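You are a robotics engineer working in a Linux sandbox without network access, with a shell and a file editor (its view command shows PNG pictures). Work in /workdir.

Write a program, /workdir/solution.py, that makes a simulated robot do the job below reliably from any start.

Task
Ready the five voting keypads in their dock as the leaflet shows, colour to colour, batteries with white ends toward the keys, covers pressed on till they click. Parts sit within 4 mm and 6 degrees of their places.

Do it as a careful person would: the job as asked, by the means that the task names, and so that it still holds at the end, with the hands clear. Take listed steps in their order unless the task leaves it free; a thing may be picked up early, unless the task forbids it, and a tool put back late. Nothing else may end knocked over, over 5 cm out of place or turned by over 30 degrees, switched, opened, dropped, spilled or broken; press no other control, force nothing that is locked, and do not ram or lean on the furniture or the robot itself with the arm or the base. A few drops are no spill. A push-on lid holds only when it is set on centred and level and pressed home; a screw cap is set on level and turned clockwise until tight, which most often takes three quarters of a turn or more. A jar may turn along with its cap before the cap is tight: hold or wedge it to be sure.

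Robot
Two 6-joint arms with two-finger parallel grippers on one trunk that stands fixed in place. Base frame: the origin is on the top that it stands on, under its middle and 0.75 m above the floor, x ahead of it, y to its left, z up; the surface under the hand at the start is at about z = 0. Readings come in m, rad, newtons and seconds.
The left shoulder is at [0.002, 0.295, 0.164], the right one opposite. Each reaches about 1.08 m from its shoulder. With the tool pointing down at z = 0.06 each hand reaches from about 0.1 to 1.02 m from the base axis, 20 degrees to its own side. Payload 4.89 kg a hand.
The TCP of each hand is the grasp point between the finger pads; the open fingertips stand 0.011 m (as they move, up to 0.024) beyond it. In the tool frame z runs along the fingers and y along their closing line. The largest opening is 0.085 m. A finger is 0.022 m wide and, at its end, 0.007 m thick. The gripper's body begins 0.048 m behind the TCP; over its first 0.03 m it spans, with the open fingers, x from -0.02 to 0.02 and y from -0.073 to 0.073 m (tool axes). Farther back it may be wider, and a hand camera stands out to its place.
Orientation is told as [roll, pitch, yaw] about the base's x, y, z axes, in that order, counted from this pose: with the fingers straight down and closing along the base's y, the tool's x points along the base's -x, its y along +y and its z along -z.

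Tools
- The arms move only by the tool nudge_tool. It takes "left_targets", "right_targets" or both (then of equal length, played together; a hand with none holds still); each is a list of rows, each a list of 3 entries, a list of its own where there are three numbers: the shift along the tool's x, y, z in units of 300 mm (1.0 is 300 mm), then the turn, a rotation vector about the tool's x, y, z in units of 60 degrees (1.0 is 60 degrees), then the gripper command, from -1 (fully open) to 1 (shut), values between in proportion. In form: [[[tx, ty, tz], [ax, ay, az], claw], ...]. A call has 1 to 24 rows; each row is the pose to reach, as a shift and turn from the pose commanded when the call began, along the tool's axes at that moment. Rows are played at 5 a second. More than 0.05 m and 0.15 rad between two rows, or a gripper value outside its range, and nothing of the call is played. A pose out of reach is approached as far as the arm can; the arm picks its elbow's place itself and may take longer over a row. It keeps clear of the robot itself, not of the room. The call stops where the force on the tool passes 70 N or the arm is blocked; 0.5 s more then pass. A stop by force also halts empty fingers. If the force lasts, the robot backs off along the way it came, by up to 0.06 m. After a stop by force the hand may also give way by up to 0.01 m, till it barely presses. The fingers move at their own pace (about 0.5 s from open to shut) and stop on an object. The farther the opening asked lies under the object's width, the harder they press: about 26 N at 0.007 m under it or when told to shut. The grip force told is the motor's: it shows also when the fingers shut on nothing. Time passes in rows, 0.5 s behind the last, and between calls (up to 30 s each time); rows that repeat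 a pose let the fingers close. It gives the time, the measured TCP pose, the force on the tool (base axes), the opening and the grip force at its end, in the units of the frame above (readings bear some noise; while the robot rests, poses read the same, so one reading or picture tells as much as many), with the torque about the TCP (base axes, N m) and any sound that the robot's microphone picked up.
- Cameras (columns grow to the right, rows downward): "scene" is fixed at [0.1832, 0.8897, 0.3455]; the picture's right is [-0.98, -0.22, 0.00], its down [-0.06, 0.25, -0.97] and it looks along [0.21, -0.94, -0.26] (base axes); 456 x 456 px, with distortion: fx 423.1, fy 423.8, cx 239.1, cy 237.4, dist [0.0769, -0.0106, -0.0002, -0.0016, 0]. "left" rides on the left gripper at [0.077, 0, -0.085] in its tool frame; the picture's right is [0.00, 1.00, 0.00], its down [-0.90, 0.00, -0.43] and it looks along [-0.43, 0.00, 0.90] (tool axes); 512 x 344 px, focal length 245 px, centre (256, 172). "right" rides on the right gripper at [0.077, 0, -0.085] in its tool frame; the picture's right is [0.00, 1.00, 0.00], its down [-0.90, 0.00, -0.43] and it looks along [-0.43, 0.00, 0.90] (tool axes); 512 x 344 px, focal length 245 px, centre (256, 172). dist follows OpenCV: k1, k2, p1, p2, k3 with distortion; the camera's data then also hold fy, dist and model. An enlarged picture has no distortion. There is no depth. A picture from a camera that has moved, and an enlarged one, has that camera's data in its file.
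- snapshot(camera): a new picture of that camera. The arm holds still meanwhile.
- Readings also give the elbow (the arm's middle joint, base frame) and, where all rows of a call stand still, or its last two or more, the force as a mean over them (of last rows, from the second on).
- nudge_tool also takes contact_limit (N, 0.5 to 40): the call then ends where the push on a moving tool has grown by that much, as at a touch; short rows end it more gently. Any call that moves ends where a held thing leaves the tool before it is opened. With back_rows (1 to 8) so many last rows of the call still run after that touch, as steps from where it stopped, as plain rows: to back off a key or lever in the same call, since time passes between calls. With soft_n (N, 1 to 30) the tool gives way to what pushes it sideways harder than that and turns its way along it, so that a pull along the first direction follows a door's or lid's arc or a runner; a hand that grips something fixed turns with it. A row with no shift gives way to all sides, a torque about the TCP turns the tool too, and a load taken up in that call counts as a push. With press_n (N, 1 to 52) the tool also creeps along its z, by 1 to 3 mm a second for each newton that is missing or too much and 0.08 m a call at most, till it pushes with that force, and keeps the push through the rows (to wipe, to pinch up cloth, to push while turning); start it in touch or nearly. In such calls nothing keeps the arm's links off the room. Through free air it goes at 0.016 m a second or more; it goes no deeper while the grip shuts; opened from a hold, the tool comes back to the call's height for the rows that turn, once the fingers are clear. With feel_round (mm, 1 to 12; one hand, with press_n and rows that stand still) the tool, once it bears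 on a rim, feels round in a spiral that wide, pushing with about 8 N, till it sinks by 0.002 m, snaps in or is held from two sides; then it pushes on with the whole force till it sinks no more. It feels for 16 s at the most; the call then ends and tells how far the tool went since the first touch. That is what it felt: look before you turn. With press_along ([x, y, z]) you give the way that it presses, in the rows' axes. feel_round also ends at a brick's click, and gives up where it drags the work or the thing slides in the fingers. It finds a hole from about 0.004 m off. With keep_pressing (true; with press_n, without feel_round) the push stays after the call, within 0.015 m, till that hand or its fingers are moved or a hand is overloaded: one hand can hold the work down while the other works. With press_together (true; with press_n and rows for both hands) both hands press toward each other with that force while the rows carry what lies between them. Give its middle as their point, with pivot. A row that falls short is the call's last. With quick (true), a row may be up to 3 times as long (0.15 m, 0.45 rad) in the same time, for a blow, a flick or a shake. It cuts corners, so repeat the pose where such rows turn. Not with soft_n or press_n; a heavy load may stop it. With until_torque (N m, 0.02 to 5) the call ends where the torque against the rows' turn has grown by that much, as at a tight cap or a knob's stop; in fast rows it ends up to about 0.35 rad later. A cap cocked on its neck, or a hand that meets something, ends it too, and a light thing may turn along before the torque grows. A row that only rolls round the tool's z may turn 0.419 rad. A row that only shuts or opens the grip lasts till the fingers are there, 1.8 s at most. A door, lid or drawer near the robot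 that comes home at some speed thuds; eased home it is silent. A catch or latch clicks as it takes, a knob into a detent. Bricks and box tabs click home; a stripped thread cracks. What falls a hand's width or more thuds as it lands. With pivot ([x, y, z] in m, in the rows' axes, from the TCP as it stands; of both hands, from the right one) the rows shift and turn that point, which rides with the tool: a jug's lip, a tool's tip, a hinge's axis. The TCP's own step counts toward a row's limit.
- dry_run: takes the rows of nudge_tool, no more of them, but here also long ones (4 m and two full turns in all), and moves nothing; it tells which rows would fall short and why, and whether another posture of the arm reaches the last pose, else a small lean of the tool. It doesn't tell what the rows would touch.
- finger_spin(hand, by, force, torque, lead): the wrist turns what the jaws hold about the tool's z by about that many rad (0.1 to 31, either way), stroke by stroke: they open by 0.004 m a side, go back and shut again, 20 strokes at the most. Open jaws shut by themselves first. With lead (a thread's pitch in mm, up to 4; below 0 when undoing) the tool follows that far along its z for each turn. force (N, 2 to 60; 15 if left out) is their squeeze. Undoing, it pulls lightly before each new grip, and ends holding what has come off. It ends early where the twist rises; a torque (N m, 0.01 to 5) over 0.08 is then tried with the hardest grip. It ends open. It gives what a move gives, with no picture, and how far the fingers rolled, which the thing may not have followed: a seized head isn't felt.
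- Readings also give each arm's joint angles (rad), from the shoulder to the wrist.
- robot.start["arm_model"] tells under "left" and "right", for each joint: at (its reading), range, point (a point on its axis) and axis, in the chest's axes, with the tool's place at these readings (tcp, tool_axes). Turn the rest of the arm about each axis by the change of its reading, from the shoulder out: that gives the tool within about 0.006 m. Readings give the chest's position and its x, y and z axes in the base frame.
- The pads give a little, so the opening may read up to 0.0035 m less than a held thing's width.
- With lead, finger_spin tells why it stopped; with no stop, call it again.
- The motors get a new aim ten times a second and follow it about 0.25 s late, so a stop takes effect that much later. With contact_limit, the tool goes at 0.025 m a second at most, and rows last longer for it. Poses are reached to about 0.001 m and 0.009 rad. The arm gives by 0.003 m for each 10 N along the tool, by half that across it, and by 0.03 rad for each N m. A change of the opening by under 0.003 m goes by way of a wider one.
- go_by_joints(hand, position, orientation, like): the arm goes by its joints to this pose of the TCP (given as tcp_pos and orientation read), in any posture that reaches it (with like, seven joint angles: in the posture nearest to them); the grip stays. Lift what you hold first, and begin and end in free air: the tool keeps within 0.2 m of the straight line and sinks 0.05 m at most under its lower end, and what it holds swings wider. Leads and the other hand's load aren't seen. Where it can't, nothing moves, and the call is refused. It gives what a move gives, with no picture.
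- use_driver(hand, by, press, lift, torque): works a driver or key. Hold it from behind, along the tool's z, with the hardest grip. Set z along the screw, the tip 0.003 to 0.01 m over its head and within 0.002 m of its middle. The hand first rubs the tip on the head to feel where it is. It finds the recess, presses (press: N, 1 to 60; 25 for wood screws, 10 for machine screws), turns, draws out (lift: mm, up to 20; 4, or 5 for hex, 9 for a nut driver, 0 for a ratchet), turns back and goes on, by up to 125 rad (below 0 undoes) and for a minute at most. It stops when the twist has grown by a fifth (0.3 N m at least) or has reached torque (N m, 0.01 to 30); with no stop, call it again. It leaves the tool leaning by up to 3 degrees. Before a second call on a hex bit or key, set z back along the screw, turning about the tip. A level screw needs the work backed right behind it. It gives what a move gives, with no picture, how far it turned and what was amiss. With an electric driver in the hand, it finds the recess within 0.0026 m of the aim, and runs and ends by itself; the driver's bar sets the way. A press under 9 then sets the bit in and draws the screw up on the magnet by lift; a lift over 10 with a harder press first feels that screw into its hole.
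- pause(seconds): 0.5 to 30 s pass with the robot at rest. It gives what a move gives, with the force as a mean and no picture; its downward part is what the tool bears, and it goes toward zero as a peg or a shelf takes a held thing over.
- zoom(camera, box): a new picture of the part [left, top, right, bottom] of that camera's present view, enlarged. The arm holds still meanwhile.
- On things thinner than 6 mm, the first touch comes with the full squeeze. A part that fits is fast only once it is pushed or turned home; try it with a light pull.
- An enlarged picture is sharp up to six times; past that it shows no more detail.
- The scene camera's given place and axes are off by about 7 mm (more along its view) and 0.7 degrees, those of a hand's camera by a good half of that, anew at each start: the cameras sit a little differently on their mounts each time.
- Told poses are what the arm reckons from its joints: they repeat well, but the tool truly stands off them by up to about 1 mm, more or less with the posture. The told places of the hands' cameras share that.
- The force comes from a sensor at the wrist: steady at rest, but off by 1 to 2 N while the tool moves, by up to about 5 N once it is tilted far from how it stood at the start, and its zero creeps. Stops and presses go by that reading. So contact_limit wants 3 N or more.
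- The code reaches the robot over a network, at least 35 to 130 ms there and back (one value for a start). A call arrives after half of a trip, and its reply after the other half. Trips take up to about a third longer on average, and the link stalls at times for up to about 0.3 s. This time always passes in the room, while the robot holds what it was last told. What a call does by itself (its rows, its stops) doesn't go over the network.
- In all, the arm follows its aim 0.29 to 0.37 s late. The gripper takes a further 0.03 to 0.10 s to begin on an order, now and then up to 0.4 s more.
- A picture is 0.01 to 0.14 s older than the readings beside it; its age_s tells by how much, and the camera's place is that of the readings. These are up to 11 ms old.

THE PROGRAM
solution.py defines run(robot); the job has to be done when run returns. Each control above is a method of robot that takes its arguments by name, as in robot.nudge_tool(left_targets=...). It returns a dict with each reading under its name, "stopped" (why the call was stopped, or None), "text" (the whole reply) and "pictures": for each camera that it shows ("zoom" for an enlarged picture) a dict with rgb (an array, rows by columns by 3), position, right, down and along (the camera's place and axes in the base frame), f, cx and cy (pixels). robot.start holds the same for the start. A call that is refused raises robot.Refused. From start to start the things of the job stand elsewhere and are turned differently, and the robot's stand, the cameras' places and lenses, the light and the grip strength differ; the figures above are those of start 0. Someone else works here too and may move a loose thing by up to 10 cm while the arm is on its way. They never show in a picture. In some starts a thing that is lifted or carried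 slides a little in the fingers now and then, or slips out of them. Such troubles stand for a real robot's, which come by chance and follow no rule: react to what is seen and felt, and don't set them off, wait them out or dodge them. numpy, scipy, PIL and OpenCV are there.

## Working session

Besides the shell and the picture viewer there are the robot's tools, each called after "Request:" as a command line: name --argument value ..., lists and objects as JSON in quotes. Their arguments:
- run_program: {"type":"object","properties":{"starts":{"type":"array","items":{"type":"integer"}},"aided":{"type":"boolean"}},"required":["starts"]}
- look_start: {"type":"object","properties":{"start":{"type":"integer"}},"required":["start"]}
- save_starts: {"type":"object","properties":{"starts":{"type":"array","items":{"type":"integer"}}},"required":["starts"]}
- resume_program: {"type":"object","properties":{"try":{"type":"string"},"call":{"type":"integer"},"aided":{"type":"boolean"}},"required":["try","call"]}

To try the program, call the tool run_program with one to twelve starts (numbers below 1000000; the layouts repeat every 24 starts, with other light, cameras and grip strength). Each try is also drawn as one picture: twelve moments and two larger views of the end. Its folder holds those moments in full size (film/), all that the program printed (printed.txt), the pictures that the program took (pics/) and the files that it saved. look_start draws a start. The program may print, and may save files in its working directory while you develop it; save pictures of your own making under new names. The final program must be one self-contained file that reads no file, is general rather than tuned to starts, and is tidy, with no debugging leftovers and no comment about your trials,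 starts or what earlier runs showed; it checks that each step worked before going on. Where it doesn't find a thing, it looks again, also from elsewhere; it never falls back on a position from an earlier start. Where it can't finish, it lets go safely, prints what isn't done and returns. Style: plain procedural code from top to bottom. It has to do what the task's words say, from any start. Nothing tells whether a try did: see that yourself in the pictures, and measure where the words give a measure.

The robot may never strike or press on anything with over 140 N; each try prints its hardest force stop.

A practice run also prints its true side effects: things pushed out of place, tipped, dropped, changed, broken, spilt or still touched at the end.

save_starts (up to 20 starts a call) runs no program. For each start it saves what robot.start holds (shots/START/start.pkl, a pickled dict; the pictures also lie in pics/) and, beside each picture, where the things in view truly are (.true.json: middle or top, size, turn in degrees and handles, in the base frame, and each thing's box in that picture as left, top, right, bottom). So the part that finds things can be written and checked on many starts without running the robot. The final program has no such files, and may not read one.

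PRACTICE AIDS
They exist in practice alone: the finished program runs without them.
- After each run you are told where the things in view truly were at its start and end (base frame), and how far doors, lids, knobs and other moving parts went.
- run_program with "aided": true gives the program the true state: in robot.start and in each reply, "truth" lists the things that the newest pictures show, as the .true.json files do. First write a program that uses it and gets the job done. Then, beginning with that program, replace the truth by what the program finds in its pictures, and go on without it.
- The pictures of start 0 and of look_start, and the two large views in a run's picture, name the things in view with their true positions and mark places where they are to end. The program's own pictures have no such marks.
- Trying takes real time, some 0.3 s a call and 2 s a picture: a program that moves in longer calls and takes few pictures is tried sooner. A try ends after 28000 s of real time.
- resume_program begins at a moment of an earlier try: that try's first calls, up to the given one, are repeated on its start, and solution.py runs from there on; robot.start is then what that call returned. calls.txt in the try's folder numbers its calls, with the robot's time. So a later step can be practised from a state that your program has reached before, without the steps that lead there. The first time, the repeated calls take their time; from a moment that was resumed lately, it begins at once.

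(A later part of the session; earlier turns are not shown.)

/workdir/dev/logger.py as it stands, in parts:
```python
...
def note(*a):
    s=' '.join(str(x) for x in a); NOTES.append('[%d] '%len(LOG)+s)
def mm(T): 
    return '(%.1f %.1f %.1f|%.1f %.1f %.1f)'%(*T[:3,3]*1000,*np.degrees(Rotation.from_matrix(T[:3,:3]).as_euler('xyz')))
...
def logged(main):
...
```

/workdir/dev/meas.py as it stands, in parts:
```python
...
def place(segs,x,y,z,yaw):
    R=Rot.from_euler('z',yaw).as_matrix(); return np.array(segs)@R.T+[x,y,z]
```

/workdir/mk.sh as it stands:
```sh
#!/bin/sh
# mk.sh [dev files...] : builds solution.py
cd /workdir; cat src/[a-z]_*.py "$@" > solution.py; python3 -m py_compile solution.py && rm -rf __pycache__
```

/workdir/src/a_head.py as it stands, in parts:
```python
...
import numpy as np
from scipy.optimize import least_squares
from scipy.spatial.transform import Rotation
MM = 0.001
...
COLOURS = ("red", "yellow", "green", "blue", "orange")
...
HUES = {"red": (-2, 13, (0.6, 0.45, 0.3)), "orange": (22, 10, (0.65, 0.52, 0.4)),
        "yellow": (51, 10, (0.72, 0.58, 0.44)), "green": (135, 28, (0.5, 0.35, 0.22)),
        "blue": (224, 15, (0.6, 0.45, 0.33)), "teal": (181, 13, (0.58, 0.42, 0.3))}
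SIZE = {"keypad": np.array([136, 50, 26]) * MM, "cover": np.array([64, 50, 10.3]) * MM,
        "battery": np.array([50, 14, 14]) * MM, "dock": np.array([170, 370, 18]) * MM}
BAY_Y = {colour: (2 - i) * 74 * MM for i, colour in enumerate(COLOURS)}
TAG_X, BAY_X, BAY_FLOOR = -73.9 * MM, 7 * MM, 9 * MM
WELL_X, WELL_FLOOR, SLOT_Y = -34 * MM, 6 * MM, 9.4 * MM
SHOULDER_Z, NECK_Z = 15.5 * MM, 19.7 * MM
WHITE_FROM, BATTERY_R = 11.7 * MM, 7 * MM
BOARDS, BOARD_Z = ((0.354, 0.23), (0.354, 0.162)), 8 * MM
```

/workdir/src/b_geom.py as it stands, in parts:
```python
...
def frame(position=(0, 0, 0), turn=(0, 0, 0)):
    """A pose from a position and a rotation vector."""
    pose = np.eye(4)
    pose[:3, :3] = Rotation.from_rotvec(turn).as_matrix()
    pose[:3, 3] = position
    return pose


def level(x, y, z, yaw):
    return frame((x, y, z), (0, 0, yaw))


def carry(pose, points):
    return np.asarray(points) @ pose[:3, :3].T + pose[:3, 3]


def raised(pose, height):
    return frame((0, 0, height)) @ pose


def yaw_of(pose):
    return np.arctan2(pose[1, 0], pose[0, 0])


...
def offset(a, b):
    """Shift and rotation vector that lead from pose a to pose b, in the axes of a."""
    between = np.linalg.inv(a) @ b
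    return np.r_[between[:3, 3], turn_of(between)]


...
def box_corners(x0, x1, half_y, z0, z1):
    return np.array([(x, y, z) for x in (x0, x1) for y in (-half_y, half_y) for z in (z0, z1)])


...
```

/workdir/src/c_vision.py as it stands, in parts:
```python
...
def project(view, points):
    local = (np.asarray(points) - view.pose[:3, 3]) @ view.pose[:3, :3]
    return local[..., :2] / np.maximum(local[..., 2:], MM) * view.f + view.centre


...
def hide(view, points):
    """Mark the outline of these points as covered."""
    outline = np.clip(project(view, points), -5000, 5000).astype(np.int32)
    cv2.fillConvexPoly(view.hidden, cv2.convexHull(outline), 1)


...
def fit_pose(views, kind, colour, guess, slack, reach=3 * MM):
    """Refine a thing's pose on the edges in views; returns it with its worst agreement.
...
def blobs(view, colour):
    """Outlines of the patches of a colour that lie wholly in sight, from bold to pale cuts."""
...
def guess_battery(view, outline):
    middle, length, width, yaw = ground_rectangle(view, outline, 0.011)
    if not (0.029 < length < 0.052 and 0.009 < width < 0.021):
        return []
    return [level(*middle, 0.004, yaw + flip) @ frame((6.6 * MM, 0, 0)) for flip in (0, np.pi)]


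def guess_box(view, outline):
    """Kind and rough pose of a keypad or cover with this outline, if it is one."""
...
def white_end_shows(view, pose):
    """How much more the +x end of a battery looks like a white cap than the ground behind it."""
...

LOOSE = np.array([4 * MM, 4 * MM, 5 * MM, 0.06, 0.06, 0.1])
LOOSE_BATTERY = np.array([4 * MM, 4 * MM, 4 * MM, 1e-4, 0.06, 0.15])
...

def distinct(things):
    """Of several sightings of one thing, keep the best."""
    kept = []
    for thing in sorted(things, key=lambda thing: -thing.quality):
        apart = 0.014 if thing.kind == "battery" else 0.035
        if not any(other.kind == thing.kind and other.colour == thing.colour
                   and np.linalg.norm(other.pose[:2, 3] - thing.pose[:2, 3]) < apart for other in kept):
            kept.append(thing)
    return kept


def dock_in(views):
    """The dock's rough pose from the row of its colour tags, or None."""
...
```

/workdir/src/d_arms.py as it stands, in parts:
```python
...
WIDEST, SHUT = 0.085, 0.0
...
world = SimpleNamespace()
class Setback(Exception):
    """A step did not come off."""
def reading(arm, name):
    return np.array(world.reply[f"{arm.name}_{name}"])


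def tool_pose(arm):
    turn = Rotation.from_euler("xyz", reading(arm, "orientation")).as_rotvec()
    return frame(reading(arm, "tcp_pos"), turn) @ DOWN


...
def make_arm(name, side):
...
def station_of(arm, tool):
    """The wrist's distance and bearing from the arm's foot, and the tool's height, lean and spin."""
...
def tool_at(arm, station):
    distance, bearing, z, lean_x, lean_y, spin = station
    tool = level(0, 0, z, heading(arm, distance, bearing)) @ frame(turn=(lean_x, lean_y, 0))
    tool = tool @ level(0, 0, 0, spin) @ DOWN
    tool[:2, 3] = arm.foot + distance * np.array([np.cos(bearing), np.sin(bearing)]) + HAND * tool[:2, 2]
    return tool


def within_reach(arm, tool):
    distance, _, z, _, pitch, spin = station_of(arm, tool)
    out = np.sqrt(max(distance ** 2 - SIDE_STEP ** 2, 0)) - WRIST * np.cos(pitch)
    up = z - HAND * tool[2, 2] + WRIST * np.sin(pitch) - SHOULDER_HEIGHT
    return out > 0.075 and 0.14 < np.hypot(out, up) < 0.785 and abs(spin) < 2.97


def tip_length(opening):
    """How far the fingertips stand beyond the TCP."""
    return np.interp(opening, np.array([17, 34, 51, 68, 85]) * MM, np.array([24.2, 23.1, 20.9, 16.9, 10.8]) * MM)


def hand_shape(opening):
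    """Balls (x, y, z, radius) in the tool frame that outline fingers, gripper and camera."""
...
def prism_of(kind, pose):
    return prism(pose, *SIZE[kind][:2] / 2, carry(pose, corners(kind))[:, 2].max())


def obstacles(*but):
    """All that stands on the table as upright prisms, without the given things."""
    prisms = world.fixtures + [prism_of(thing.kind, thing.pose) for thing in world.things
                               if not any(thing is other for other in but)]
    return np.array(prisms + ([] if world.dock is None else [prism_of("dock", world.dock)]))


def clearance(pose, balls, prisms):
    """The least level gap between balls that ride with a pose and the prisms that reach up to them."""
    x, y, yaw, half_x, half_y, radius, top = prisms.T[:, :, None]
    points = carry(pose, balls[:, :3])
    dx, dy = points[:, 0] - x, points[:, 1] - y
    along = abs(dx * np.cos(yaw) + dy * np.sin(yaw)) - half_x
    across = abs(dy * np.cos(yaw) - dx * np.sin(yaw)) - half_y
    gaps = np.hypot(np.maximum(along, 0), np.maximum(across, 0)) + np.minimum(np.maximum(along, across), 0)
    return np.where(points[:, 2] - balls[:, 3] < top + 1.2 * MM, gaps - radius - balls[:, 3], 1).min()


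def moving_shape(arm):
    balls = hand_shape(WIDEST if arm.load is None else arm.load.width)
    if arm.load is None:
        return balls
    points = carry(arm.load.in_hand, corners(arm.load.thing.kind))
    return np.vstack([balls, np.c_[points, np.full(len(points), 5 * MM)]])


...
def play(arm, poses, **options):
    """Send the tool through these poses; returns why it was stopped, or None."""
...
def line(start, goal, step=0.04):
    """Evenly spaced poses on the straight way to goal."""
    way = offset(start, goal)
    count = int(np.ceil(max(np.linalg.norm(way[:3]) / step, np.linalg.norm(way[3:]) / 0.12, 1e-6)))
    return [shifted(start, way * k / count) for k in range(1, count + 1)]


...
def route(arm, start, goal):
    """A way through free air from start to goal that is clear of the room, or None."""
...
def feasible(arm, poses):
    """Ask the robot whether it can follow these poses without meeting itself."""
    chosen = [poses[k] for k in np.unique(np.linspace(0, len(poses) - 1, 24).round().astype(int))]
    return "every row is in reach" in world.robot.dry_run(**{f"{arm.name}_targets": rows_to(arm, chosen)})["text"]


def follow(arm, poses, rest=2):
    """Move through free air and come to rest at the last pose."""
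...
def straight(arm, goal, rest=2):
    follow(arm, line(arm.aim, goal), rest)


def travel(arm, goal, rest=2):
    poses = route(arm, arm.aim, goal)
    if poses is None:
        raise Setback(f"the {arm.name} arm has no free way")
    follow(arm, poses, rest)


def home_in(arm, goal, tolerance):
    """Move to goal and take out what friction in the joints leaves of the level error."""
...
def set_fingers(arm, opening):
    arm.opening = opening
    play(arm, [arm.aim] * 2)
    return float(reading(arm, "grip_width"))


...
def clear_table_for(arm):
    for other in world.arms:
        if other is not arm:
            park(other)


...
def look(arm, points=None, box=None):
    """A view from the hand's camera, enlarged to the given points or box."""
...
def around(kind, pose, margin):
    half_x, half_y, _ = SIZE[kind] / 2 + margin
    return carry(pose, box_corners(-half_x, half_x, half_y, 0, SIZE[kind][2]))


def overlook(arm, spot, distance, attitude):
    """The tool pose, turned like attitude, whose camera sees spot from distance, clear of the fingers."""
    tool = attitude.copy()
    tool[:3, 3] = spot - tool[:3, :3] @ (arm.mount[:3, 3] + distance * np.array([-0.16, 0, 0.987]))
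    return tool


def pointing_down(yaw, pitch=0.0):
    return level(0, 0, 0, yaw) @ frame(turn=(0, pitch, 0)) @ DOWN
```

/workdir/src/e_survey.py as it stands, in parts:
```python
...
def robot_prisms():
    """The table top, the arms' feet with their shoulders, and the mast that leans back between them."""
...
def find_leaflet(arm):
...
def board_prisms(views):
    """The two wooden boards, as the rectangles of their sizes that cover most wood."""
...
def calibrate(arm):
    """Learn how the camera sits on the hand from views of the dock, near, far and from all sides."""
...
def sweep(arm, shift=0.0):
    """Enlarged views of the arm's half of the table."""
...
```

View /workdir/tmp/a.png

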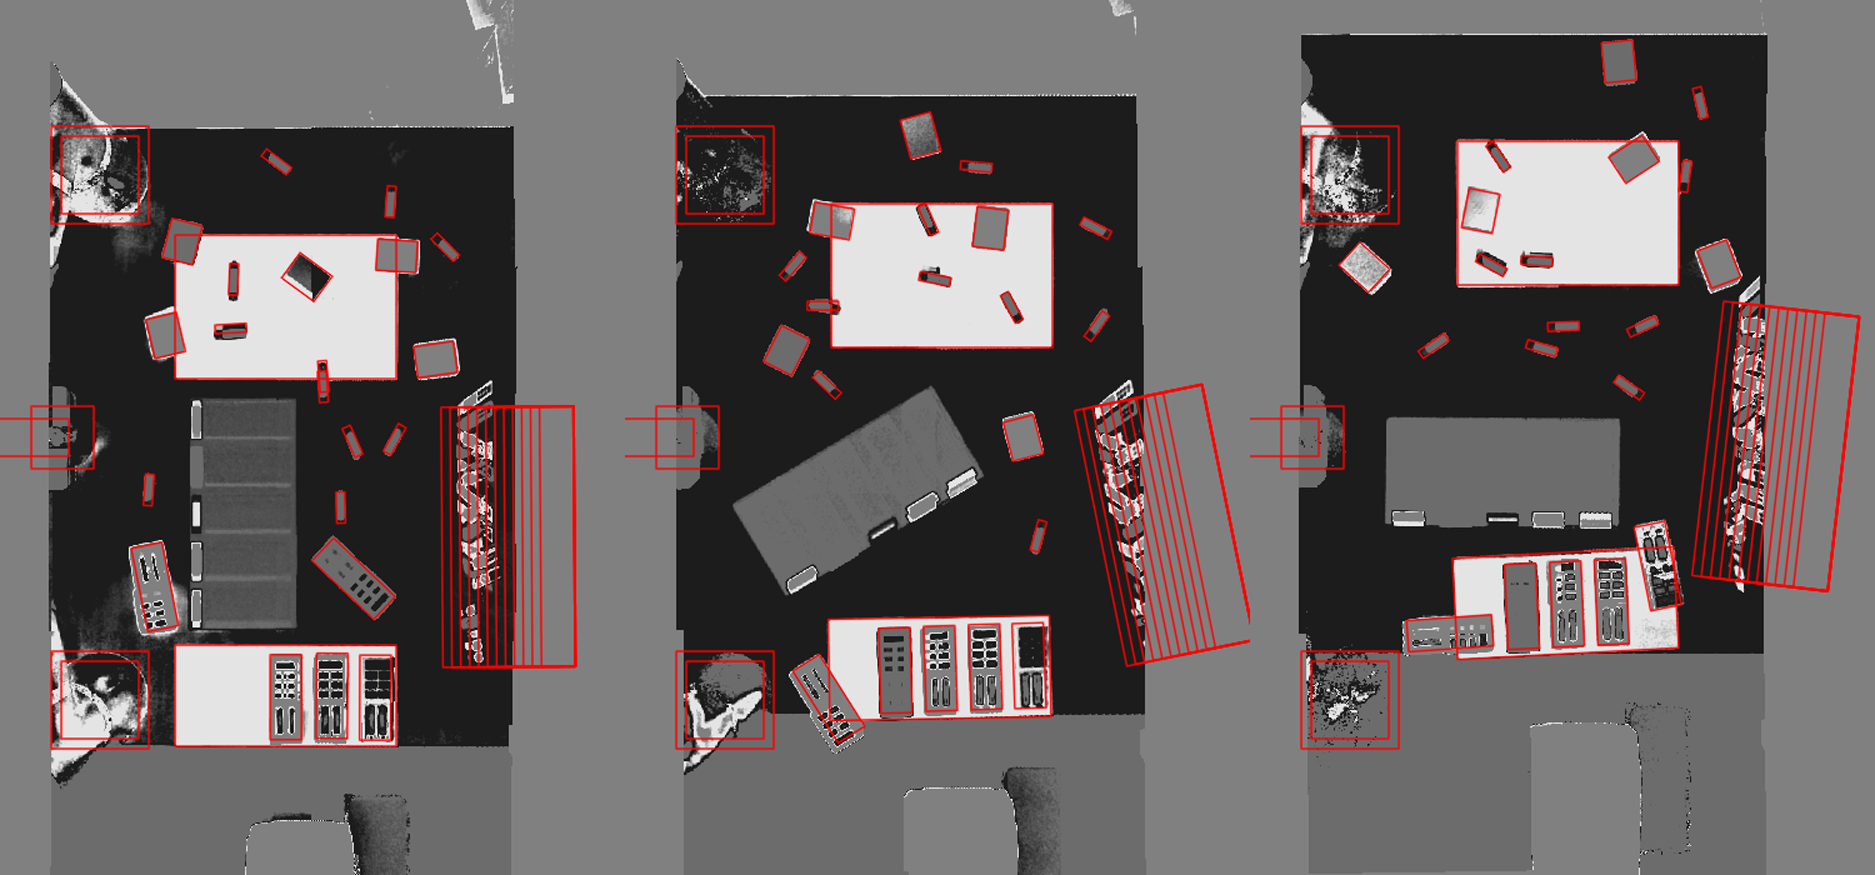

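```bash
cd /workdir && python3 - <<'E'
s=open('src/a_head.py').read()
s=s.replace("from scipy.optimize import least_squares","from scipy.optimize import least_squares, linprog")
open('src/a_head.py','w').write(s)
s=open('src/c_vision.py').read()
a=s.index('LOOSE = np.array'); b=s.index('def distinct')
s=s[:a]+'''def resting(kind, pose):
    """How a thing at this place lies on the table and the boards, and whether it straddles an edge."""
    flat = level(*carry(pose, (0, 0, SIZE[kind][2] / 2))[:2], 0, yaw_of(pose))
    half_x, half_y, height = SIZE[kind] / (2, 2, 1)
    across = [0] if kind == "battery" else np.linspace(-half_y, half_y, 13)
    base = np.array([(x, y, 0) for x in np.linspace(-half_x, half_x, 33) for y in across])
    ground = BOARD_Z * (level_gaps(carry(flat, base), np.array(world.boards).reshape(-1, 7)) < 0).any(axis=0)
    if np.ptp(ground) == 0:
        return raised(flat, ground[0]), False
    weight_x = 8 * MM if kind == "keypad" else 0
    slopes = (-0.35, 0.35), (0, 0) if kind == "battery" else (-0.35, 0.35)
    z, rise_x, rise_y = linprog((1, weight_x, 0), -np.c_[np.ones(len(base)), base[:, :2]], -ground,
                                bounds=((0, None), *slopes)).x
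    return flat @ frame((0, 0, z + height / 2), (rise_y, -rise_x, 0)) @ frame((0, 0, -height / 2)), True


def fit_lying(view, kind, colour, pose):
    """Fit a loose thing to a view, taking its height and slope from what it lies on."""
    for reach in (4 * MM, 2 * MM):
        middle = carry(pose, (0, 0, SIZE[kind][2] / 2))
        pose, straddles = resting(kind, pose)
        sight = middle - view.pose[:3, 3]
        pose[:2, 3] += sight[:2] / sight[2] * (pose[2, 3] + SIZE[kind][2] / 2 - middle[2])
        rise, slope = (1.2 * MM, 0.05) if straddles else (0.3 * MM, 0.01)
        slack = (4 * MM, 4 * MM, 1e-4, 1e-4, slope, 0.15) if kind == "battery" else (4 * MM, 4 * MM, rise, slope, slope, 0.1)
        pose, quality = fit_pose([view], kind, colour, pose, slack, reach)
    return SimpleNamespace(kind=kind, colour=colour, pose=pose, quality=quality, view=view)


def things_in(view):
    """All keypads, covers and batteries that lie wholly in the view."""
    things = []
    for colour in HUES:
        for outline in blobs(view, colour):
            if any(thing.colour == colour and thing.quality > 0.7 and cv2.pointPolygonTest(
                    np.float32(outline), project(view, thing.pose[:3, 3]).tolist(), True) > -3 for thing in things):
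                continue
            if colour == "teal":
                kind, poses = "battery", guess_battery(view, outline)
                pose = max(poses, key=lambda pose: white_end_shows(view, pose), default=None)
            else:
                kind, pose = guess_box(view, outline)
            if pose is not None:
                things.append(fit_lying(view, kind, colour, pose))
    return distinct([thing for thing in things if thing.quality > 0.5])


'''+s[b:]
open('src/c_vision.py','w').write(s)
s=open('src/d_arms.py').read()
a=s.index('def clearance'); b=s.index('def moving_shape')
s=s[:a]+'''def level_gaps(points, prisms):
    """The level distance from each prism's wall to each point; below zero inside."""
    x, y, yaw, half_x, half_y, radius, _ = prisms.T[:, :, None]
    dx, dy = points[:, 0] - x, points[:, 1] - y
    along = abs(dx * np.cos(yaw) + dy * np.sin(yaw)) - half_x
    across = abs(dy * np.cos(yaw) - dx * np.sin(yaw)) - half_y
    return np.hypot(np.maximum(along, 0), np.maximum(across, 0)) + np.minimum(np.maximum(along, across), 0) - radius


def clearance(pose, balls, prisms):
    """The least level gap between balls that ride with a pose and the prisms that reach up to them."""
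    points, radii = carry(pose, balls[:, :3]), balls[:, 3]
    return np.where(points[:, 2] - radii < prisms[:, 6:] + MM, level_gaps(points, prisms) - radii, 1).min()


'''+s[b:]
s=s.replace("prisms = world.fixtures + [prism_of(thing.kind, thing.pose) for thing in world.things\n                               if not any(thing is other for other in but)]","prisms = world.fixtures + world.boards + [prism_of(thing.kind, thing.pose) for thing in world.things\n                                              if not any(thing is other for other in but)]")
open('src/d_arms.py','w').write(s)
E
cat >> src/e_survey.py <<'E'


def learn_table():
    """Find the leaflet, the dock, the boards and the parts, and set both cameras."""
    left, right = world.arms
    clear_table_for(left)
    station = station_of(left, left.aim)
    travel(left, tool_at(left, (min(station[0], 0.45), station[1], 0.4, 0, 0, station[5])), rest=0)
    world.fixtures += find_leaflet(left)
    views = sweep(left)
    world.dock = dock_in(views)
    calibrate(left)
    clear_table_for(right)
    calibrate(right)
    views += sweep(right)
    for view in views:
        view.pose = view.anchor @ view.arm.eye
    world.boards = board_prisms(views)
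    world.things = distinct([thing for view in views for thing in things_in(view)])
    for thing in world.things:
        thing.seated = False
E
cat > src/f_pick.py <<'E'


# ---------------------------------------------------------------- picking up

TIP_HEIGHT = {"keypad": 11 * MM, "cover": 2.6 * MM, "battery": 2.8 * MM}
HOLDS = {"keypad": (12, 22, 35, 52, -20, -50), "cover": (0, 10, -10, 19, -19), "battery": (0, 7, -7, 14, -14)}
HOVER = 0.07


def grips(kind):
    """Ways to hold a thing, the plainest first. Only from a plain hold can it be set in its place."""
    ways = [(x * MM, 0, 0, abs(x - HOLDS[kind][0]) / 12) for x in HOLDS[kind]]
    if kind != "keypad":
        ways += [(0, y * MM, np.pi / 2, 1.5 + abs(y) / 8) for y in (0, 5, -5)]
    found = []
    for x, y, yaw, cost in ways:
        width = SIZE[kind][0 if yaw else 1]
        for flip, tilt in ((flip, tilt) for flip in (0, np.pi) for tilt in (0, 0.2, -0.2, 0.4, -0.4, 0.6, -0.6)):
            plain = not (yaw or tilt) and (kind != "keypad" or 0 < x < 0.04)
            low = TIP_HEIGHT[kind] if plain or kind != "keypad" else 4 * MM
            pad = np.clip(-tilt / 0.6, -1, 1) * 6 * MM
            lift = low + (11 * MM - abs(pad)) * abs(np.sin(tilt))
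            tool = frame((x, y, lift)) @ pointing_down(yaw + flip, tilt) @ frame((-pad, 0, -tip_length(width)))
            found.append(SimpleNamespace(tool=tool, width=width, plain=plain, cost=cost + 6 * abs(tilt) + flip / 8))
    return sorted(found, key=lambda grip: grip.cost)


def hover_over(tool):
    return tool @ frame((0, 0, -HOVER))


def room_at(thing, tool, width):
    """The opening at which the hand has most room round a thing, and how much that is."""
    prisms = obstacles(thing)
    shut = min(clearance(tool, hand_shape(width), prisms), clearance(hover_over(tool), hand_shape(width), prisms))
    rooms = [(min(shut, clearance(tool, hand_shape(width + 2 * play_), prisms), play_), width + 2 * play_)
             for play_ in (7 * MM, 5 * MM, 3 * MM)]
    return max(rooms)


def plans_for(thing, seat):
    """Arms and grips that can take up a thing, with their costs; the list ends once it has a good one."""
    plans = []
    for grip in grips(thing.kind):
        if plans and min(plan.cost for plan in plans) < grip.cost - 1:
            break
        for arm in world.arms:
            tool = thing.pose @ grip.tool
            if not (within_reach(arm, tool) and within_reach(arm, hover_over(tool))) or balked(arm, tool):
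                continue
            room, opening = room_at(thing, tool, grip.width)
            if room > 0:
                direct = grip.plain and can_set(arm, thing.kind, seat, grip)
                cost = (grip.cost + max(5 - room / MM, 0) ** 2 / 2 + (0 if direct else 6)
                        + (0 if arm is world.busy else 1.2))
                plans.append(SimpleNamespace(arm=arm, thing=thing, grip=grip, opening=opening, direct=direct, cost=cost))
    return plans


def balked(arm, tool):
    return any(arm is other and np.linalg.norm(offset(tool, pose) * (1, 1, 1, 0.05, 0.05, 0.05)) < 0.006
               for other, pose in world.balked)


def sight(arm, thing):
    """Look closely at a thing and update its pose; False if it is no longer there."""
    view = look(arm, around(thing.kind, thing.pose, 0.025))
    found = fit_lying(view, thing.kind, thing.colour, thing.pose)
    if found.quality < 0.6 or (thing.kind == "battery" and white_end_shows(view, found.pose) < 0):
        return False
    thing.pose = found.pose
    return True


def pick(plan):
    """Take up a thing; returns whether it is now in the hand."""
    arm, thing, grip = plan.arm, plan.thing, plan.grip
    clear_table_for(arm)
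    world.busy, arm.opening = arm, plan.opening
    tool = thing.pose @ grip.tool
    way = route(arm, arm.aim, hover_over(tool))
    if way is None or not feasible(arm, way + line(way[-1], tool, 0.02) + [tool]):
        world.balked.append((arm, tool))
        return False
    follow(arm, way)
    if not sight(arm, thing):
        raise Setback(f"the {thing.colour} {thing.kind} is gone")
    tool = thing.pose @ grip.tool
    depth = SIZE[thing.kind][2] - TIP_HEIGHT[thing.kind] + 5 * MM
    home_in(arm, tool @ frame((0, 0, -depth)), 0.7 * MM)
    play(arm, line(arm.aim, tool, 4 * MM) + [tool], contact_limit=6)
    short = offset(tool_pose(arm), tool)[2]
    width = set_fingers(arm, SHUT) if short < 2.5 * MM else 0
    in_hand = np.linalg.inv(tool_pose(arm)) @ thing.pose
    if not -4.5 * MM < width - grip.width < 3 * MM:
        set_fingers(arm, plan.opening)
        straight(arm, hover_over(tool))
        raise Setback(f"the {thing.colour} {thing.kind} was not gripped")
    in_hand = np.linalg.inv(grip.tool) @ frame((0, 0, 0))
    arm.load = SimpleNamespace(thing=thing, width=width, in_hand=in_hand)
    straight(arm, raised(arm.aim, HOVER), rest=0)
    return True


def holding(arm):
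    return abs(reading(arm, "grip_width") - arm.load.width) < 5 * MM


def see_load(arm):
    """Measure how the thing sits between the fingers."""
    load = arm.load
    kind, colour = load.thing.kind, load.thing.colour
    view = look(arm, around(kind, tool_pose(arm) @ load.in_hand, 8 * MM))
    slack = (3 * MM, 0.4 * MM, 1.0 * MM, 1e-4 if kind == "battery" else 0.01, 0.05, 0.008)
    pose, quality = fit_pose([view], kind, colour, view.tool @ load.in_hand, slack, 2.5 * MM)
    load.in_hand = np.linalg.inv(view.tool) @ pose
    return quality
E
cat > src/g_place.py <<'E'


# ---------------------------------------------------------------- setting in

ENTRY = {"keypad": 9 * MM, "cover": 4.2 * MM, "battery": 4 * MM}


def docked(colour):
    return next(thing for thing in world.things if thing.kind == "keypad" and thing.colour == colour)


def seat_pose(kind, seat):
    """Where a part is to end: in the bay of a colour, or on the keypad in that bay."""
    if kind == "keypad":
        return world.dock @ frame((BAY_X, BAY_Y[seat.colour], BAY_FLOOR))
    if kind == "cover":
        return docked(seat.colour).pose @ frame((WELL_X, 0, SHOULDER_Z))
    return docked(seat.colour).pose @ frame((WELL_X, seat.side * SLOT_Y, WELL_FLOOR))


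def release_pose(kind, seat, in_hand):
    """The tool pose at which the part is let go. A battery drops in: the fingers stay above the rim."""
    tool = seat_pose(kind, seat) @ np.linalg.inv(in_hand)
    if kind == "battery":
        tips = carry(np.linalg.inv(docked(seat.colour).pose) @ tool, hand_shape(2 * BATTERY_R)[:, :3])
        tool = raised(tool, NECK_Z + 1.2 * MM - tips[:, 2].min())
    return tool


def seat_lookout(arm, kind, seat, attitude):
    bay = world.dock @ frame((BAY_X, BAY_Y[seat.colour], SIZE["dock"][2]))
    if kind == "keypad":
        return overlook(arm, carry(bay, (-0.05, 0, 0)), 0.22, attitude)
    return overlook(arm, carry(bay, (-0.005, 0, 0.01)), 0.22, attitude)


def can_set(arm, kind, seat, grip):
    tool = release_pose(kind, seat, np.linalg.inv(grip.tool))
    return all(within_reach(arm, pose) and not balked(arm, pose)
               and clearance(pose, hand_shape(grip.width + 0.01), np.array(world.fixtures)) > 0.008
               for pose in (tool, seat_lookout(arm, kind, seat, tool)))


def see_dock(arm, colour):
    """Measure the dock anew round one bay."""
    y = BAY_Y[colour]
    view = look(arm, carry(world.dock, [(x, y + side, 0.018) for x in (-0.09, 0.04) for side in (-0.115, 0.115)]))
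    for thing in world.things:
        if arm.load and thing is arm.load.thing:
            hide(view, around(thing.kind, view.tool @ arm.load.in_hand, 3 * MM))
        elif thing.seated and thing.kind == "keypad":
            hide(view, carry(thing.pose, box_corners(-0.069, 0.071, 0.028, 0.009, 0.016)))
            hide(view, carry(thing.pose, box_corners(-0.003, 0.071, 0.028, 0.009, 0.028)))
    pose, quality = fit_pose([view], "empty dock", None, world.dock, (3 * MM, 3 * MM, 0.7 * MM, 0.002, 0.002, 0.02), 2.5 * MM)
    if quality > 0.5:
        world.dock = pose
    return quality


def see_keypad(arm, colour):
    keypad = docked(colour)
    view = look(arm, around("keypad", keypad.pose, 8 * MM))
    if arm.load:
        hide(view, around(arm.load.thing.kind, view.tool @ arm.load.in_hand, 2 * MM))
    pose, quality = fit_pose([view], "keypad", colour, keypad.pose, (2 * MM, 2 * MM, 0.7 * MM, 0.004, 0.004, 0.02), 2 * MM)
    if quality > 0.5:
        keypad.pose = pose
    return quality


def set_in(arm, seat):
    thing = arm.load.thing
    kind = thing.kind
    lookout = seat_lookout(arm, kind, seat, release_pose(kind, seat, arm.load.in_hand))
    for attempt in range(3):
        travel(arm, lookout, rest=3)
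        if not holding(arm):
            arm.load = None
            raise Setback(f"the {thing.colour} {kind} slipped out")
        before = arm.load.in_hand
        q1 = see_load(arm)
        q2 = see_dock(arm, seat.colour) if kind == "keypad" else see_keypad(arm, seat.colour)
        note("  in hand", offset(before, arm.load.in_hand) * 1000, "q %.2f %.2f" % (q1, q2), "seat", mm(seat_pose(kind, seat)))
        goal = release_pose(kind, seat, arm.load.in_hand)
        straight(arm, raised(goal, 0.035), rest=0)
        home_in(arm, raised(goal, ENTRY[kind] + 2.5 * MM), 0.3 * MM)
        note("  above", offset(goal, tool_pose(arm)) * 1000)
        stopped = play(arm, line(arm.aim, raised(goal, 0 if kind == "battery" else -2 * MM), 2.5 * MM) + [raised(goal, 0 if kind == "battery" else -2 * MM)], contact_limit=5)
        gap = tool_pose(arm)[2, 3] - goal[2, 3]
        note("  down", offset(goal, tool_pose(arm)) * 1000, reading(arm, "contact_force"), reading(arm, "torque"), bool(stopped))
        if kind == "cover":
            play(arm, [arm.aim] * 10, press_n=15)
            gap = tool_pose(arm)[2, 3] - goal[2, 3]
            note("  pressed", offset(goal, tool_pose(arm)) * 1000, reading(arm, "contact_force"), reading(arm, "torque"), world.reply["text"][:300])
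        if gap < 1.5 * MM or attempt == 2:
            break
        straight(arm, raised(goal, 0.04), rest=0)
    set_fingers(arm, arm.load.width + 9 * MM)
    thing.pose, thing.seated, arm.load = seat_pose(kind, seat), True, None
    straight(arm, raised(arm.aim, 0.04), rest=0)
    straight(arm, lookout)
    view = look(arm, around("keypad", docked(seat.colour).pose, 12 * MM))
    pose, quality = fit_pose([view], kind, thing.colour, thing.pose, (2 * MM, 2 * MM, 3 * MM, 1e-4 if kind == "battery" else 0.05, 0.05, 0.05))
    note("  result", offset(thing.pose, pose) * 1000, "q %.2f" % quality)
E
cat > dev/t2.py <<'E'
def main(robot):
    world.robot,world.reply,world.things,world.dock,world.boards,world.balked=robot,robot.start,[],None,[],[]
    world.arms=[make_arm('left',1),make_arm('right',-1)]
    world.fixtures=robot_prisms()
    learn_table(); world.busy=world.arms[1]
    note([sum(t.kind==k for t in world.things) for k in ('keypad','battery','cover')])
    use=COLOURS[1:4]
    for kind,side in (('keypad',0),('battery',1),('battery',-1),('cover',0)):
        seats=[SimpleNamespace(colour=c,side=side) for c in use if kind=='keypad' or docked(c).seated]
        for _ in range(8):
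            if not seats: break
            plans=[(p,s) for s in (seats[:1] if kind=='battery' else seats) for t in world.things if t.kind==kind and not t.seated and t.colour in ('teal',s.colour) for p in plans_for(t,s) if p.direct]
            if not plans: note('no plan',kind); break
            p,s=min(plans,key=lambda x:x[0].cost)
            note(kind,s.colour,p.arm.name,'cost %.1f'%p.cost,mm(p.thing.pose))
            try:
                old=p.thing.pose
                if not pick(p): note('  balked'); continue
                note('  picked',offset(old,p.thing.pose)*1000,'w %.1f'%(p.arm.load.width*1000))
                set_in(p.arm,s); seats.remove(s)
            except Setback as e:
                note('  SETBACK',e); world.things=[t for t in world.things if t is not p.thing or kind=='keypad']; p.arm.load=None
                if kind=='keypad': seats.remove(s)
run=logged(main)
E
./mk.sh dev/logger.py dev/t2.py
```

```text
(no output)
```

Request:
run_program --starts '[28,31]'

```text
start 28: the program ran to its end; ended at 290 s after 204 calls; force stops 0; side effects: none; picture: runs/012_start28/film.png
truly, at the start (base frame, m): keypad dock middle [0.34, 0.07, 0.009], turned -90.0 degrees; voting keypad middle [0.48, 0.365, 0.021], turned -90.0 degrees; voting keypad middle [0.164, 0.196, 0.013], turned 82.0 degrees; voting keypad middle [0.519, 0.21, 0.013], turned 23.0 degrees; voting keypad middle [0.336, 0.365, 0.021], turned -90.0 degrees; voting keypad middle [0.408, 0.365, 0.021], turned -90.0 degrees; battery middle [0.531, -0.448, 0.007], turned 34.0 degrees; battery middle [0.181, 0.091, 0.007], turned 180.0 degrees; battery cover middle [0.419, -0.465, 0.005], turned 176.0 degrees; battery middle [0.651, -0.3, 0.007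], turned 55.0 degrees; battery middle [0.311, -0.299, 0.015], turned -81.0 degrees; battery cover middle [0.599, -0.215, 0.011], turned -67.0 degrees; battery middle [0.573, -0.305, 0.015], turned -39.0 degrees; battery middle [0.156, -0.037, 0.007], turned -14.0 degrees; battery cover middle [0.531, -0.084, 0.005], turned 28.0 degrees; battery middle [0.639, -0.381, 0.007], turned 50.0 degrees
truly, at the end (base frame, m): keypad dock middle [0.34, 0.07, 0.009], turned -90.0 degrees; voting keypad middle [0.48, 0.365, 0.021], turned -90.0 degrees; voting keypad middle [0.348, 0.145, 0.021], turned 0.0 degrees; voting keypad middle [0.54, 0.141, 0.013], turned 20.0 degrees; voting keypad middle [0.348, -0.004, 0.021], turned 0.0 degrees; voting keypad middle [0.408, 0.365, 0.021], turned -90.0 degrees; battery middle [0.651, -0.3, 0.007], turned 55.0 degrees; battery cover middle [0.314, 0.145, 0.029], turned 180.0 degrees; battery cover middle [0.531, -0.084, 0.005], turned 28.0 degrees; battery middle [0.639, -0.381, 0.007], turned 50.0 degrees; battery middle [0.314, -0.013, 0.024], turned 0.0 degrees; battery cover middle [0.314, -0.004, 0.029], turned -180.0 degrees; keypad board middle [0.408, 0.365, 0.004], turned -90.0 degrees; keypad leaflet middle [0.754, 0.068, 0.133], turned -91.0 degrees; battery board middle [0.408, -0.26, 0.006], turned -90.0 degrees
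real 412 s, calls 204

start 31: the program ran to its end; ended at 421 s after 286 calls; force stops 0; side effects: none; picture: runs/012_start31/film.png
truly, at the start (base frame, m): keypad dock middle [0.344, 0.084, 0.009], turned -90.0 degrees; voting keypad middle [0.48, 0.365, 0.021], turned -90.0 degrees; voting keypad middle [0.12, 0.157, 0.013], turned -78.0 degrees; voting keypad middle [0.552, 0.365, 0.021], turned -90.0 degrees; voting keypad middle [0.525, 0.114, 0.013], turned -115.0 degrees; voting keypad middle [0.408, 0.365, 0.021], turned -90.0 degrees; battery middle [0.528, 0.0, 0.007], turned 40.0 degrees; battery middle [0.097, -0.24, 0.007], turned -72.0 degrees; battery cover middle [0.498, -0.451, 0.005], turned -81.0 degrees; battery middle [0.128, -0.171, 0.007], turned -176.0 degrees; battery middle [0.644, -0.163, 0.007], turned 6.0 degrees; battery cover middle [0.332, -0.484, 0.005], turned -88.0 degrees; battery middle [0.293, -0.349, 0.015], turned 15.0 degrees; battery middle [0.237, -0.164, 0.015], turned -81.0 degrees; battery cover middle [0.65, -0.243, 0.005], turned -11.0 degrees; battery middle [0.351, -0.308, 0.015], turned 6.0 degrees
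truly, at the end (base frame, m): keypad dock middle [0.344, 0.084, 0.009], turned -90.0 degrees; voting keypad middle [0.48, 0.365, 0.021], turned -90.0 degrees; voting keypad middle [0.351, 0.158, 0.021], turned 0.0 degrees; voting keypad middle [0.351, 0.084, 0.021], turned 0.0 degrees; voting keypad middle [0.352, 0.01, 0.021], turned 0.0 degrees; voting keypad middle [0.408, 0.365, 0.021], turned -90.0 degrees; battery middle [0.528, 0.0, 0.007], turned 40.0 degrees; battery middle [0.128, -0.171, 0.007], turned -176.0 degrees; battery cover middle [0.317, 0.158, 0.029], turned 180.0 degrees; battery middle [0.293, -0.349, 0.015], turned 15.0 degrees; battery cover middle [0.317, 0.084, 0.029], turned -180.0 degrees; battery middle [0.318, 0.001, 0.027], turned 0.0 degrees; battery middle [0.318, 0.02, 0.026], turned 0.0 degrees; battery middle [0.519, -0.075, 0.007], turned 168.0 degrees; keypad board middle [0.408, 0.365, 0.004], turned -90.0 degrees; keypad leaflet middle [0.754, 0.103, 0.133], turned -100.0 degrees
real 607 s, calls 286
```

```bash
cd /workdir && cut -c1-230 runs/012_start31/notes.txt; echo; cut -c1-200 runs/012_start28/notes.txt | head -60
```

```text
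[49] [5, 10, 5]
[49] keypad yellow right cost 0.0 (120.9 157.3 0.2|0.3 -0.3 -77.8)
[56]   picked [-0.11 -1.39 -0.23 -6.34 -0.62 -0.55] w 50.2
[59]   in hand [ 0.55  0.12 -1.39  6.33 -9.58  2.23] q 0.68 0.91 seat (350.7 157.7 8.3|-0.0 0.1 0.1)
[61]   above [  0.2    0.06 -11.99  -3.49   0.06   0.72]
[62]   down [ 0.27  0.44  0.   -5.48 -6.94 -0.25] [ 0.  -0.5  3.3] [ 0.05 -0.14 -0.01] False
[66]   result [-0.6   0.51  0.39  6.   -2.22  3.44] q 0.68
[66] keypad blue right cost 0.0 (525.1 114.2 0.2|-0.0 -0.2 -114.9)
[73]   picked [ 0.07 -0.26 -0.35  1.96  2.05 -5.08] w 50.2
[76]   in hand [  0.44   0.08  -1.18   3.67 -20.55  -0.69] q 0.68 1.00 seat (351.0 9.8 8.5|-0.0 0.1 0.1)
[82]   above [  0.24  -0.58 -11.62  -4.04   1.41   2.63]
[83]   down [-0.22 -0.24  0.17 -3.03 -3.59  2.65] [-0.5 -0.1  3.4] [-0.09 -0.15 -0.01] False
[87]   result [-0.33 -0.39 -0.15 -2.51 -1.93 -2.51] q 0.73
[87] keypad green left cost 1.2 (552.4 364.5 8.1|0.3 -0.6 -89.8)
[91]   balked
[91] keypad green left cost 0.4 (552.4 364.5 8.1|0.3 -0.6 -89.8)
[99]   picked [ 0.35 -0.03  0.04 -2.68  1.45 -3.79] w 50.2
[103]   in hand [ 0.17  0.02 -0.57  1.18 -0.3  -0.71] q 0.68 1.00 seat (351.3 83.8 8.7|-0.0 0.1 0.2)
[106]   above [ -0.1    0.23 -11.23   1.18  -0.13  -2.22]
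[107]    stop/sound: stopped in row 7 (left hand): the force on the tool changed by as much as was asked; the commanded pose now lies on the row's line, as far along as the tool got []
[107]   down [ 0.22  0.12  0.37  1.19  1.87 -2.22] [-0.3  0.1  0.4] [ 0.01 -0.08  0.02] True
[111]   result [  0.48   0.15  -0.48   6.41 -21.94   3.19] q 0.76
[111] battery yellow left cost 0.0 (237.5 -163.3 8.0|-0.0 -0.7 -79.7)
[120]   picked [  0.76  -0.74   0.03  -0.46 -29.56 -19.14] w 13.9
[123]   in hand [-1.12 -0.09  0.61  0.   20.14  0.53] q 0.92 0.76 seat (316.5 167.1 14.3|0.0 -0.2 0.3)
[129]   above [ 0.05  0.52 -6.09 -1.48 -1.91  4.15]
[130]   down [-0.4   0.82  0.13 -1.48 -1.91  4.15] [ 0.1 -0.3  0.1] [0.04 0.01 0.01] False
[134]   result [-0.57  0.06  6.89 -0.   10.5  16.81] q 0.81
[134] battery green left cost 0.0 (187.8 -73.2 -0.0|-0.0 -0.4 86.6)
[141]   picked [ -0.04   0.63   0.08   0.09 -19.14   5.68] w 13.9
[144]   in hand [-0.73 -0.    1.03 -0.    5.62 -2.26] q 0.96 0.75 seat (317.0 93.0 14.4|0.0 0.0 0.2)
[150]   above [-0.64 -0.09 -5.98 -2.39  1.46  3.11]
[151]   down [-0.01 -0.79  0.01 -2.39  1.46  3.11] [0.  0.2 0. ] [-0.04  0.    0.01] False
[155]   result [-0.58 -0.67  7.26  0.   17.5   6.22] q 1.00
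[155] battery blue left cost 0.0 (184.3 16.4 -0.0|0.0 -0.4 96.7)
[162]   picked [  0.17   0.47   0.07   0.15 -18.28   9.42] w 13.9
[165]   in hand [-0.06 -0.02  0.93  0.    2.64 -1.26] q 0.88 0.76 seat (317.1 18.8 14.5|-0.0 -0.0 0.0)
[169]   above [ 0.04 -0.23 -6.11 -2.18  4.81  3.91]
[170]   down [-0.24 -0.53 -0.11 -2.17  2.81  3.9 ] [ 0.1  0.2 -0.6] [-0.03  0.    0.02] False
[174]   result [-0.16 -0.12  5.83  0.   16.23  6.96] q 1.00
[174] battery yellow left cost 0.0 (643.9 -164.5 -0.0|-0.0 -0.1 5.7)
[181]   picked [  0.18   1.37   0.08   0.03 -25.89   1.58] w 13.9
[184]   in hand [ 0.24 -0.04  1.05  0.   -0.7  -0.15] q 0.92 0.84 seat (316.6 148.5 14.3|0.1 -0.3 0.2)
[186]   above [ 0.12  0.23 -6.72  2.19  1.78  2.45]
[187]   down [-0.05 -0.19 -0.62  2.19  1.78  2.45] [-0.4  0.  -0.4] [ 0.   -0.04  0.02] False
[191]   result [-0.64 -0.18  6.59 -0.   11.58 -4.55] q 0.71
[191] battery green left cost 0.0 (96.8 -239.9 -0.0|0.0 -0.2 -71.0)
[198]   picked [ 0.86 -0.14  0.02 -0.07 -8.98 -8.95] w 14.5
[201]   in hand [-0.54 -0.09  0.27 -0.   -8.62  2.41] q 0.96 0.78 seat (317.0 74.2 14.4|0.2 -0.1 0.3)
[203]   above [-0.08  0.05 -6.94  0.77  2.18 -1.85]
[204]   down [ 0.08 -0.17 -0.34  0.77  2.18 -1.85] [ 0.  -0.1  1. ] [-0.03 -0.02  0.01] False
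[208]   result [-0.35  0.3   6.56 -0.   -0.16  0.35] q 1.00
[208] battery blue left cost 0.0 (519.1 -76.3 -0.0|0.0 -0.5 165.4)
[209]   balked
[209] battery blue left cost 0.0 (350.5 -308.3 8.0|0.0 -0.0 5.2)
[216]   picked [  0.54  -0.13   0.07   0.28 -30.21  19.08] w 13.9
[219]   in hand [-0.43 -0.01  0.76 -0.   16.38 -1.16] q 0.85 0.81 seat (317.0 0.1 14.5|0.1 -0.1 0.1)
[225]   above [ 0.23 -0.15 -6.97 -0.98  4.1   0.41]
[226]   down [ 0.44  0.44 -0.97 -0.98  4.1   0.41] [0.1 0.3 0.1] [-0.09 -0.01  0.02] False
[230]   result [ 0.09  0.69  6.25  0.   11.13  5.73] q 1.00
[230] cover green left cost 0.8 (649.1 -243.2 0.1|0.1 0.6 169.0)
[231]   balked
[231] cover yellow right cost 1.2 (331.8 -484.2 0.1|-0.1 0.6 91.5)
[235]   balked
[235] cover green right cost 0.0 (649.1 -243.2 0.1|0.1 0.6 169.0)
[236]   balked
[236] cover blue right cost 0.0 (394.9 -391.3 6.2|1.8 -7.4 79.4)
[237]   balked
[237] cover yellow right cost 0.4 (331.8 -484.2 0.1|-0.1 0.6 91.5)
[246]   picked [ 0.41 -0.44  0.45 -3.03 -8.85  2.32] w 50.2
[250]   in hand [-0.13 -0.02 -0.8   6.02  3.1   3.73] q 1.00 0.84 seat (316.6 157.9 24.0|-0.1 -0.5 0.2)
[255]   above [ 0.17 -0.19 -6.16 -2.91  4.1   5.16]
[256]    stop/sound: stopped in row 5 (right hand): the force on the tool changed by as much as was asked; the commanded pose now lies on the row's line, as far along as the tool got []
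[256]   down [-0.28 -0.43 -1.47 -2.91  4.1   5.16] [-0.4 -0.5  0.3] [ 0.09 -0.08  0.01] True
[257]   pressed [ 0.19 -0.34  0.74 -1.9  -1.9   5.11] [-2.7 -4.4 14.8] [-0.01  0.15  0.05] clock: 383.0
left_tcp_pos: [-0.2024, 0.7476, 0.4013]
left_orientation: [0.002, 0.0, 2.573]
left_contact_force: [0.8, -0.1, 0.3]
left_mean force: [0.54, -0.18, 0.31]
left_torque: [0.0, 0.12, 0.0]
left_grip_width: 0.0644
left_finger_force: 0.1
left_joint angles: [-2.571, -0.211, 0.0, 1.618, 1.408, 1.5
[261]   result [  0.97   0.28   0.12   5.65 -19.29  -8.79] q 1.00
[261] cover green right cost 0.4 (649.1 -243.2 0.1|0.1 0.6 169.0)
[262]   balked
[262] cover blue right cost 0.4 (394.9 -391.3 6.2|1.8 -7.4 79.4)
[263]   balked
[263] cover green right cost 0.8 (649.1 -243.2 0.1|0.1 0.6 169.0)
[270]   picked [ -0.7   -0.09   0.4    0.4  -14.15   3.14] w 50.2
[274]   in hand [ 0.59  0.04 -0.13  4.4  -8.3   0.97] q 0.90 0.82 seat (317.0 84.0 23.4|-0.1 -0.2 0.3)
[280]   above [-0.08 -0.59 -7.26 -7.83 -2.85 -1.61]
[281]    stop/sound: stopped in row 5 (right hand): the force on the tool changed by as much as was asked; the commanded pose now lies on the row's line, as far along as the tool got []
[281]   down [ 0.19  0.45 -1.36 -7.83 -2.85 -1.61] [ 0.  -0.5  1.6] [0.05 0.03 0.01] True
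[282]   pressed [-0.11  0.16  0.24 -0.83 -4.85  0.41] [-2.4 -2.9 12.9] [-0.23  0.   -0.02] clock: 415.9
left_tcp_pos: [-0.2024, 0.7476, 0.4012]
left_orientation: [0.002, 0.0, 2.573]
left_contact_force: [0.2, -0.5, -0.1]
left_mean force: [0.38, -0.55, -0.26]
left_torque: [0.07, 0.03, 0.01]
left_grip_width: 0.0644
left_finger_force: 0.2
left_joint angles: [-2.571, -0.211, 0.0, 1.618, 1.408,
[286]   result [ -0.2    1.11   2.53 129.67   8.78  -3.25] q 0.84

[49] [5, 10, 5]
[49] keypad yellow right cost 0.0 (165.7 195.3 0.1|-0.5 -0.4 82.3)
[56]   picked [-0.02  0.54 -0.16  8.88  2.86  1.54] w 49.9
[59]   in hand [ -0.14   0.15  -0.68   2.4  -13.97   1.26] q 0.70 0.96 seat (347.9 143.8 8.2|0.0 0.0 0.1)
[65]   above [  0.14  -0.03 -11.59   2.81  -4.61  -2.74]
[66]    stop/sound: stopped in row 7 (right hand): the force on the tool changed by as much as was asked; the commanded pose now lies on the row's line, as far along as the tool got []
[66]   down [ 0.08  0.19 -0.79  0.81 -5.61 -2.74] [-0.9  0.3  1.3] [-0.03 -0.13  0.  ] True
[70]   result [ 0.08  0.16  0.11  0.95 -1.07  1.35] q 0.69
[70] keypad green right cost 0.0 (519.5 210.1 -0.1|0.4 -0.8 22.7)
[78]   SETBACK the green keypad was not gripped
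[78] keypad blue right cost 0.0 (336.5 364.4 8.1|0.1 -0.5 -89.9)
[85]   picked [-0.35  0.4  -0.23 -4.26 13.72 -1.21] w 49.9
[88]   in hand [  0.29   0.23  -0.67  12.42 -29.23   5.18] q 0.71 1.00 seat (347.7 -4.5 8.2|-0.0 -0.0 0.1)
[90]   above [  0.25  -0.28 -11.96   1.52   1.93  -2.12]
[91]    stop/sound: stopped in row 7 (right hand): the force on the tool changed by as much as was asked; the commanded pose now lies on the row's line, as far along as the tool got []
[91]   down [ 0.13 -0.14 -0.86 -2.49 -5.07 -2.04] [-0.1  1.2  1.3] [-0.16 -0.05  0.01] True
[95]   result [-0.23  0.18 -0.2   4.44 -1.88  0.13] q 0.79
[95] battery yellow right cost 0.0 (311.3 -298.6 8.0|0.0 0.1 -81.3)
[102]   picked [  0.71  -0.07   0.02   0.07 -22.15   8.43] w 14.3
[105]   in hand [  0.41  -0.    -0.92  -0.   -12.99   6.06] q 0.62 0.80 seat (313.8 153.2 14.3|-0.1 -0.1 0.2)
[107]   above [ 0.11  0.06 -6.32  3.76  2.99 -1.13]
[108]   down [-0.06 -0.13 -0.22  3.76  2.99 -1.13] [0.7 1.4 0.2] [-0.21  0.09  0.01] False
[112]   result [-0.57 -0.2   7.89  0.   33.74 -5.83] q 0.79
[112] battery blue right cost 0.0 (181.6 90.5 -0.0|0.0 -0.1 -179.9)
[113]   balked
[113] battery blue right cost 0.0 (572.8 -305.2 8.0|-0.0 0.6 -38.4)
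[120]   picked [  0.52  -0.06   0.04  -0.06 -42.76  -5.87] w 14.1
[123]   in hand [-0.12  0.07  0.28  0.    4.02  0.32] q 0.85 0.76 seat (313.6 4.9 13.7|-0.0 -0.1 0.0)
[125]   above [-0.09  0.04 -7.06  4.75  3.65 -1.76]
[126]   down [-0.06 -0.06 -0.46  4.75  3.65 -1.76] [0.2 1.3 0. ] [-0.2   0.01  0.  ] False
[130]   result [ 0.1  -0.36  6.44  0.   21.58 -0.91] q 1.00
[130] battery yellow right cost 0.0 (477.7 -306.1 8.0|0.0 -0.1 156.9)
[137]   picked [  0.59  -0.31   0.02   0.01 -20.83   0.63] w 14.3
[140]   in hand [  0.92  -0.    -0.62  -0.   -10.67   8.05] q 0.69 0.80 seat (314.0 134.3 14.4|-0.2 -0.1 0.2)
[142]   above [ 0.27 -0.16 -6.87 -1.08  5.81 -3.02]
[143]   down [ 0.11  0.06 -0.27 -1.08  5.81 -3.02] [0.7 0.6 0.4] [-0.12  0.09  0.01] False
[147]   result [-0.09  0.17  7.75  0.   14.89 -0.09] q 0.73
[147] battery blue right cost 0.0 (485.5 -17.2 -0.0|0.0 -0.2 -9.6)
[155]   picked [  0.5    0.32   0.07   0.27 -18.19  23.31] w 14.3
[158]   in hand [  0.25   0.05  -0.18  -0.   -10.4    0.17] q 0.77 0.78 seat (313.8 -13.9 13.8|-0.0 -0.3 0.0)
[160]   above [ 0.11  0.15 -7.07 -0.05 -0.23  2.5 ]
[161]   down [ 0.08  0.45 -1.17 -0.05 -0.23  2.5 ] [ 0.8 -0.2  0.6] [0.01 0.08 0.02] False
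[165]   result [-0.21  0.61  6.75  0.    6.98  0.14] q 1.00
[165] cover blue right cost 0.0 (145.4 -137.0 0.1|0.3 0.3 104.7)
[172]   picked [-0.31  0.72  0.44 -4.78 -6.66 -0.66] w 49.9
[175]   in hand [-0.08  0.06 -2.   -0.62 -5.8  -3.53] q 1.00 0.88 seat (313.8 -3.7 23.2|-0.2 -0.4 0.1)
[180]   above [ 0.21 -0.03 -7.27  4.93  4.74  0.86]
[181]    stop/sound: stopped in row 5 (right hand): the force on the tool changed by as much as was asked; the commanded pose now lies on the row's line, as far along as the tool got []
[181]   down [-0.08 -0.22 -1.97  4.93  4.74  0.86] [0.9 1.  0.7] [-0.13  0.12  0.01] True
[182]   pressed [ 0.32  0.08 -0.17  0.93  2.74  1.87] [-2.6 -2.3 14.4] [-0.03 -0.02  0.01] clock: 259.5
left_tcp_pos: [-0.2029, 0.7477, 0.3995]
left_orientation: [0.002, -0.003, 2.574]
left_contact_force: [0.1, 0.2, 0.0]
left_mean force: [-0.06, -0.12, -0.13]
left_torque: [-0.06, 0.01, -0.01]
left_grip_width: 0.0851
left_finger_force: 0.1
left_joint angles: [-2.571, -0.213, 0.0, 1.627, 1.
[186]   result [ -0.19  -1.12   2.49 -98.07   0.32   0.95] q 0.92
[186] cover yellow right cost 0.8 (597.5 -215.9 7.4|-0.4 -4.7 113.4)
```

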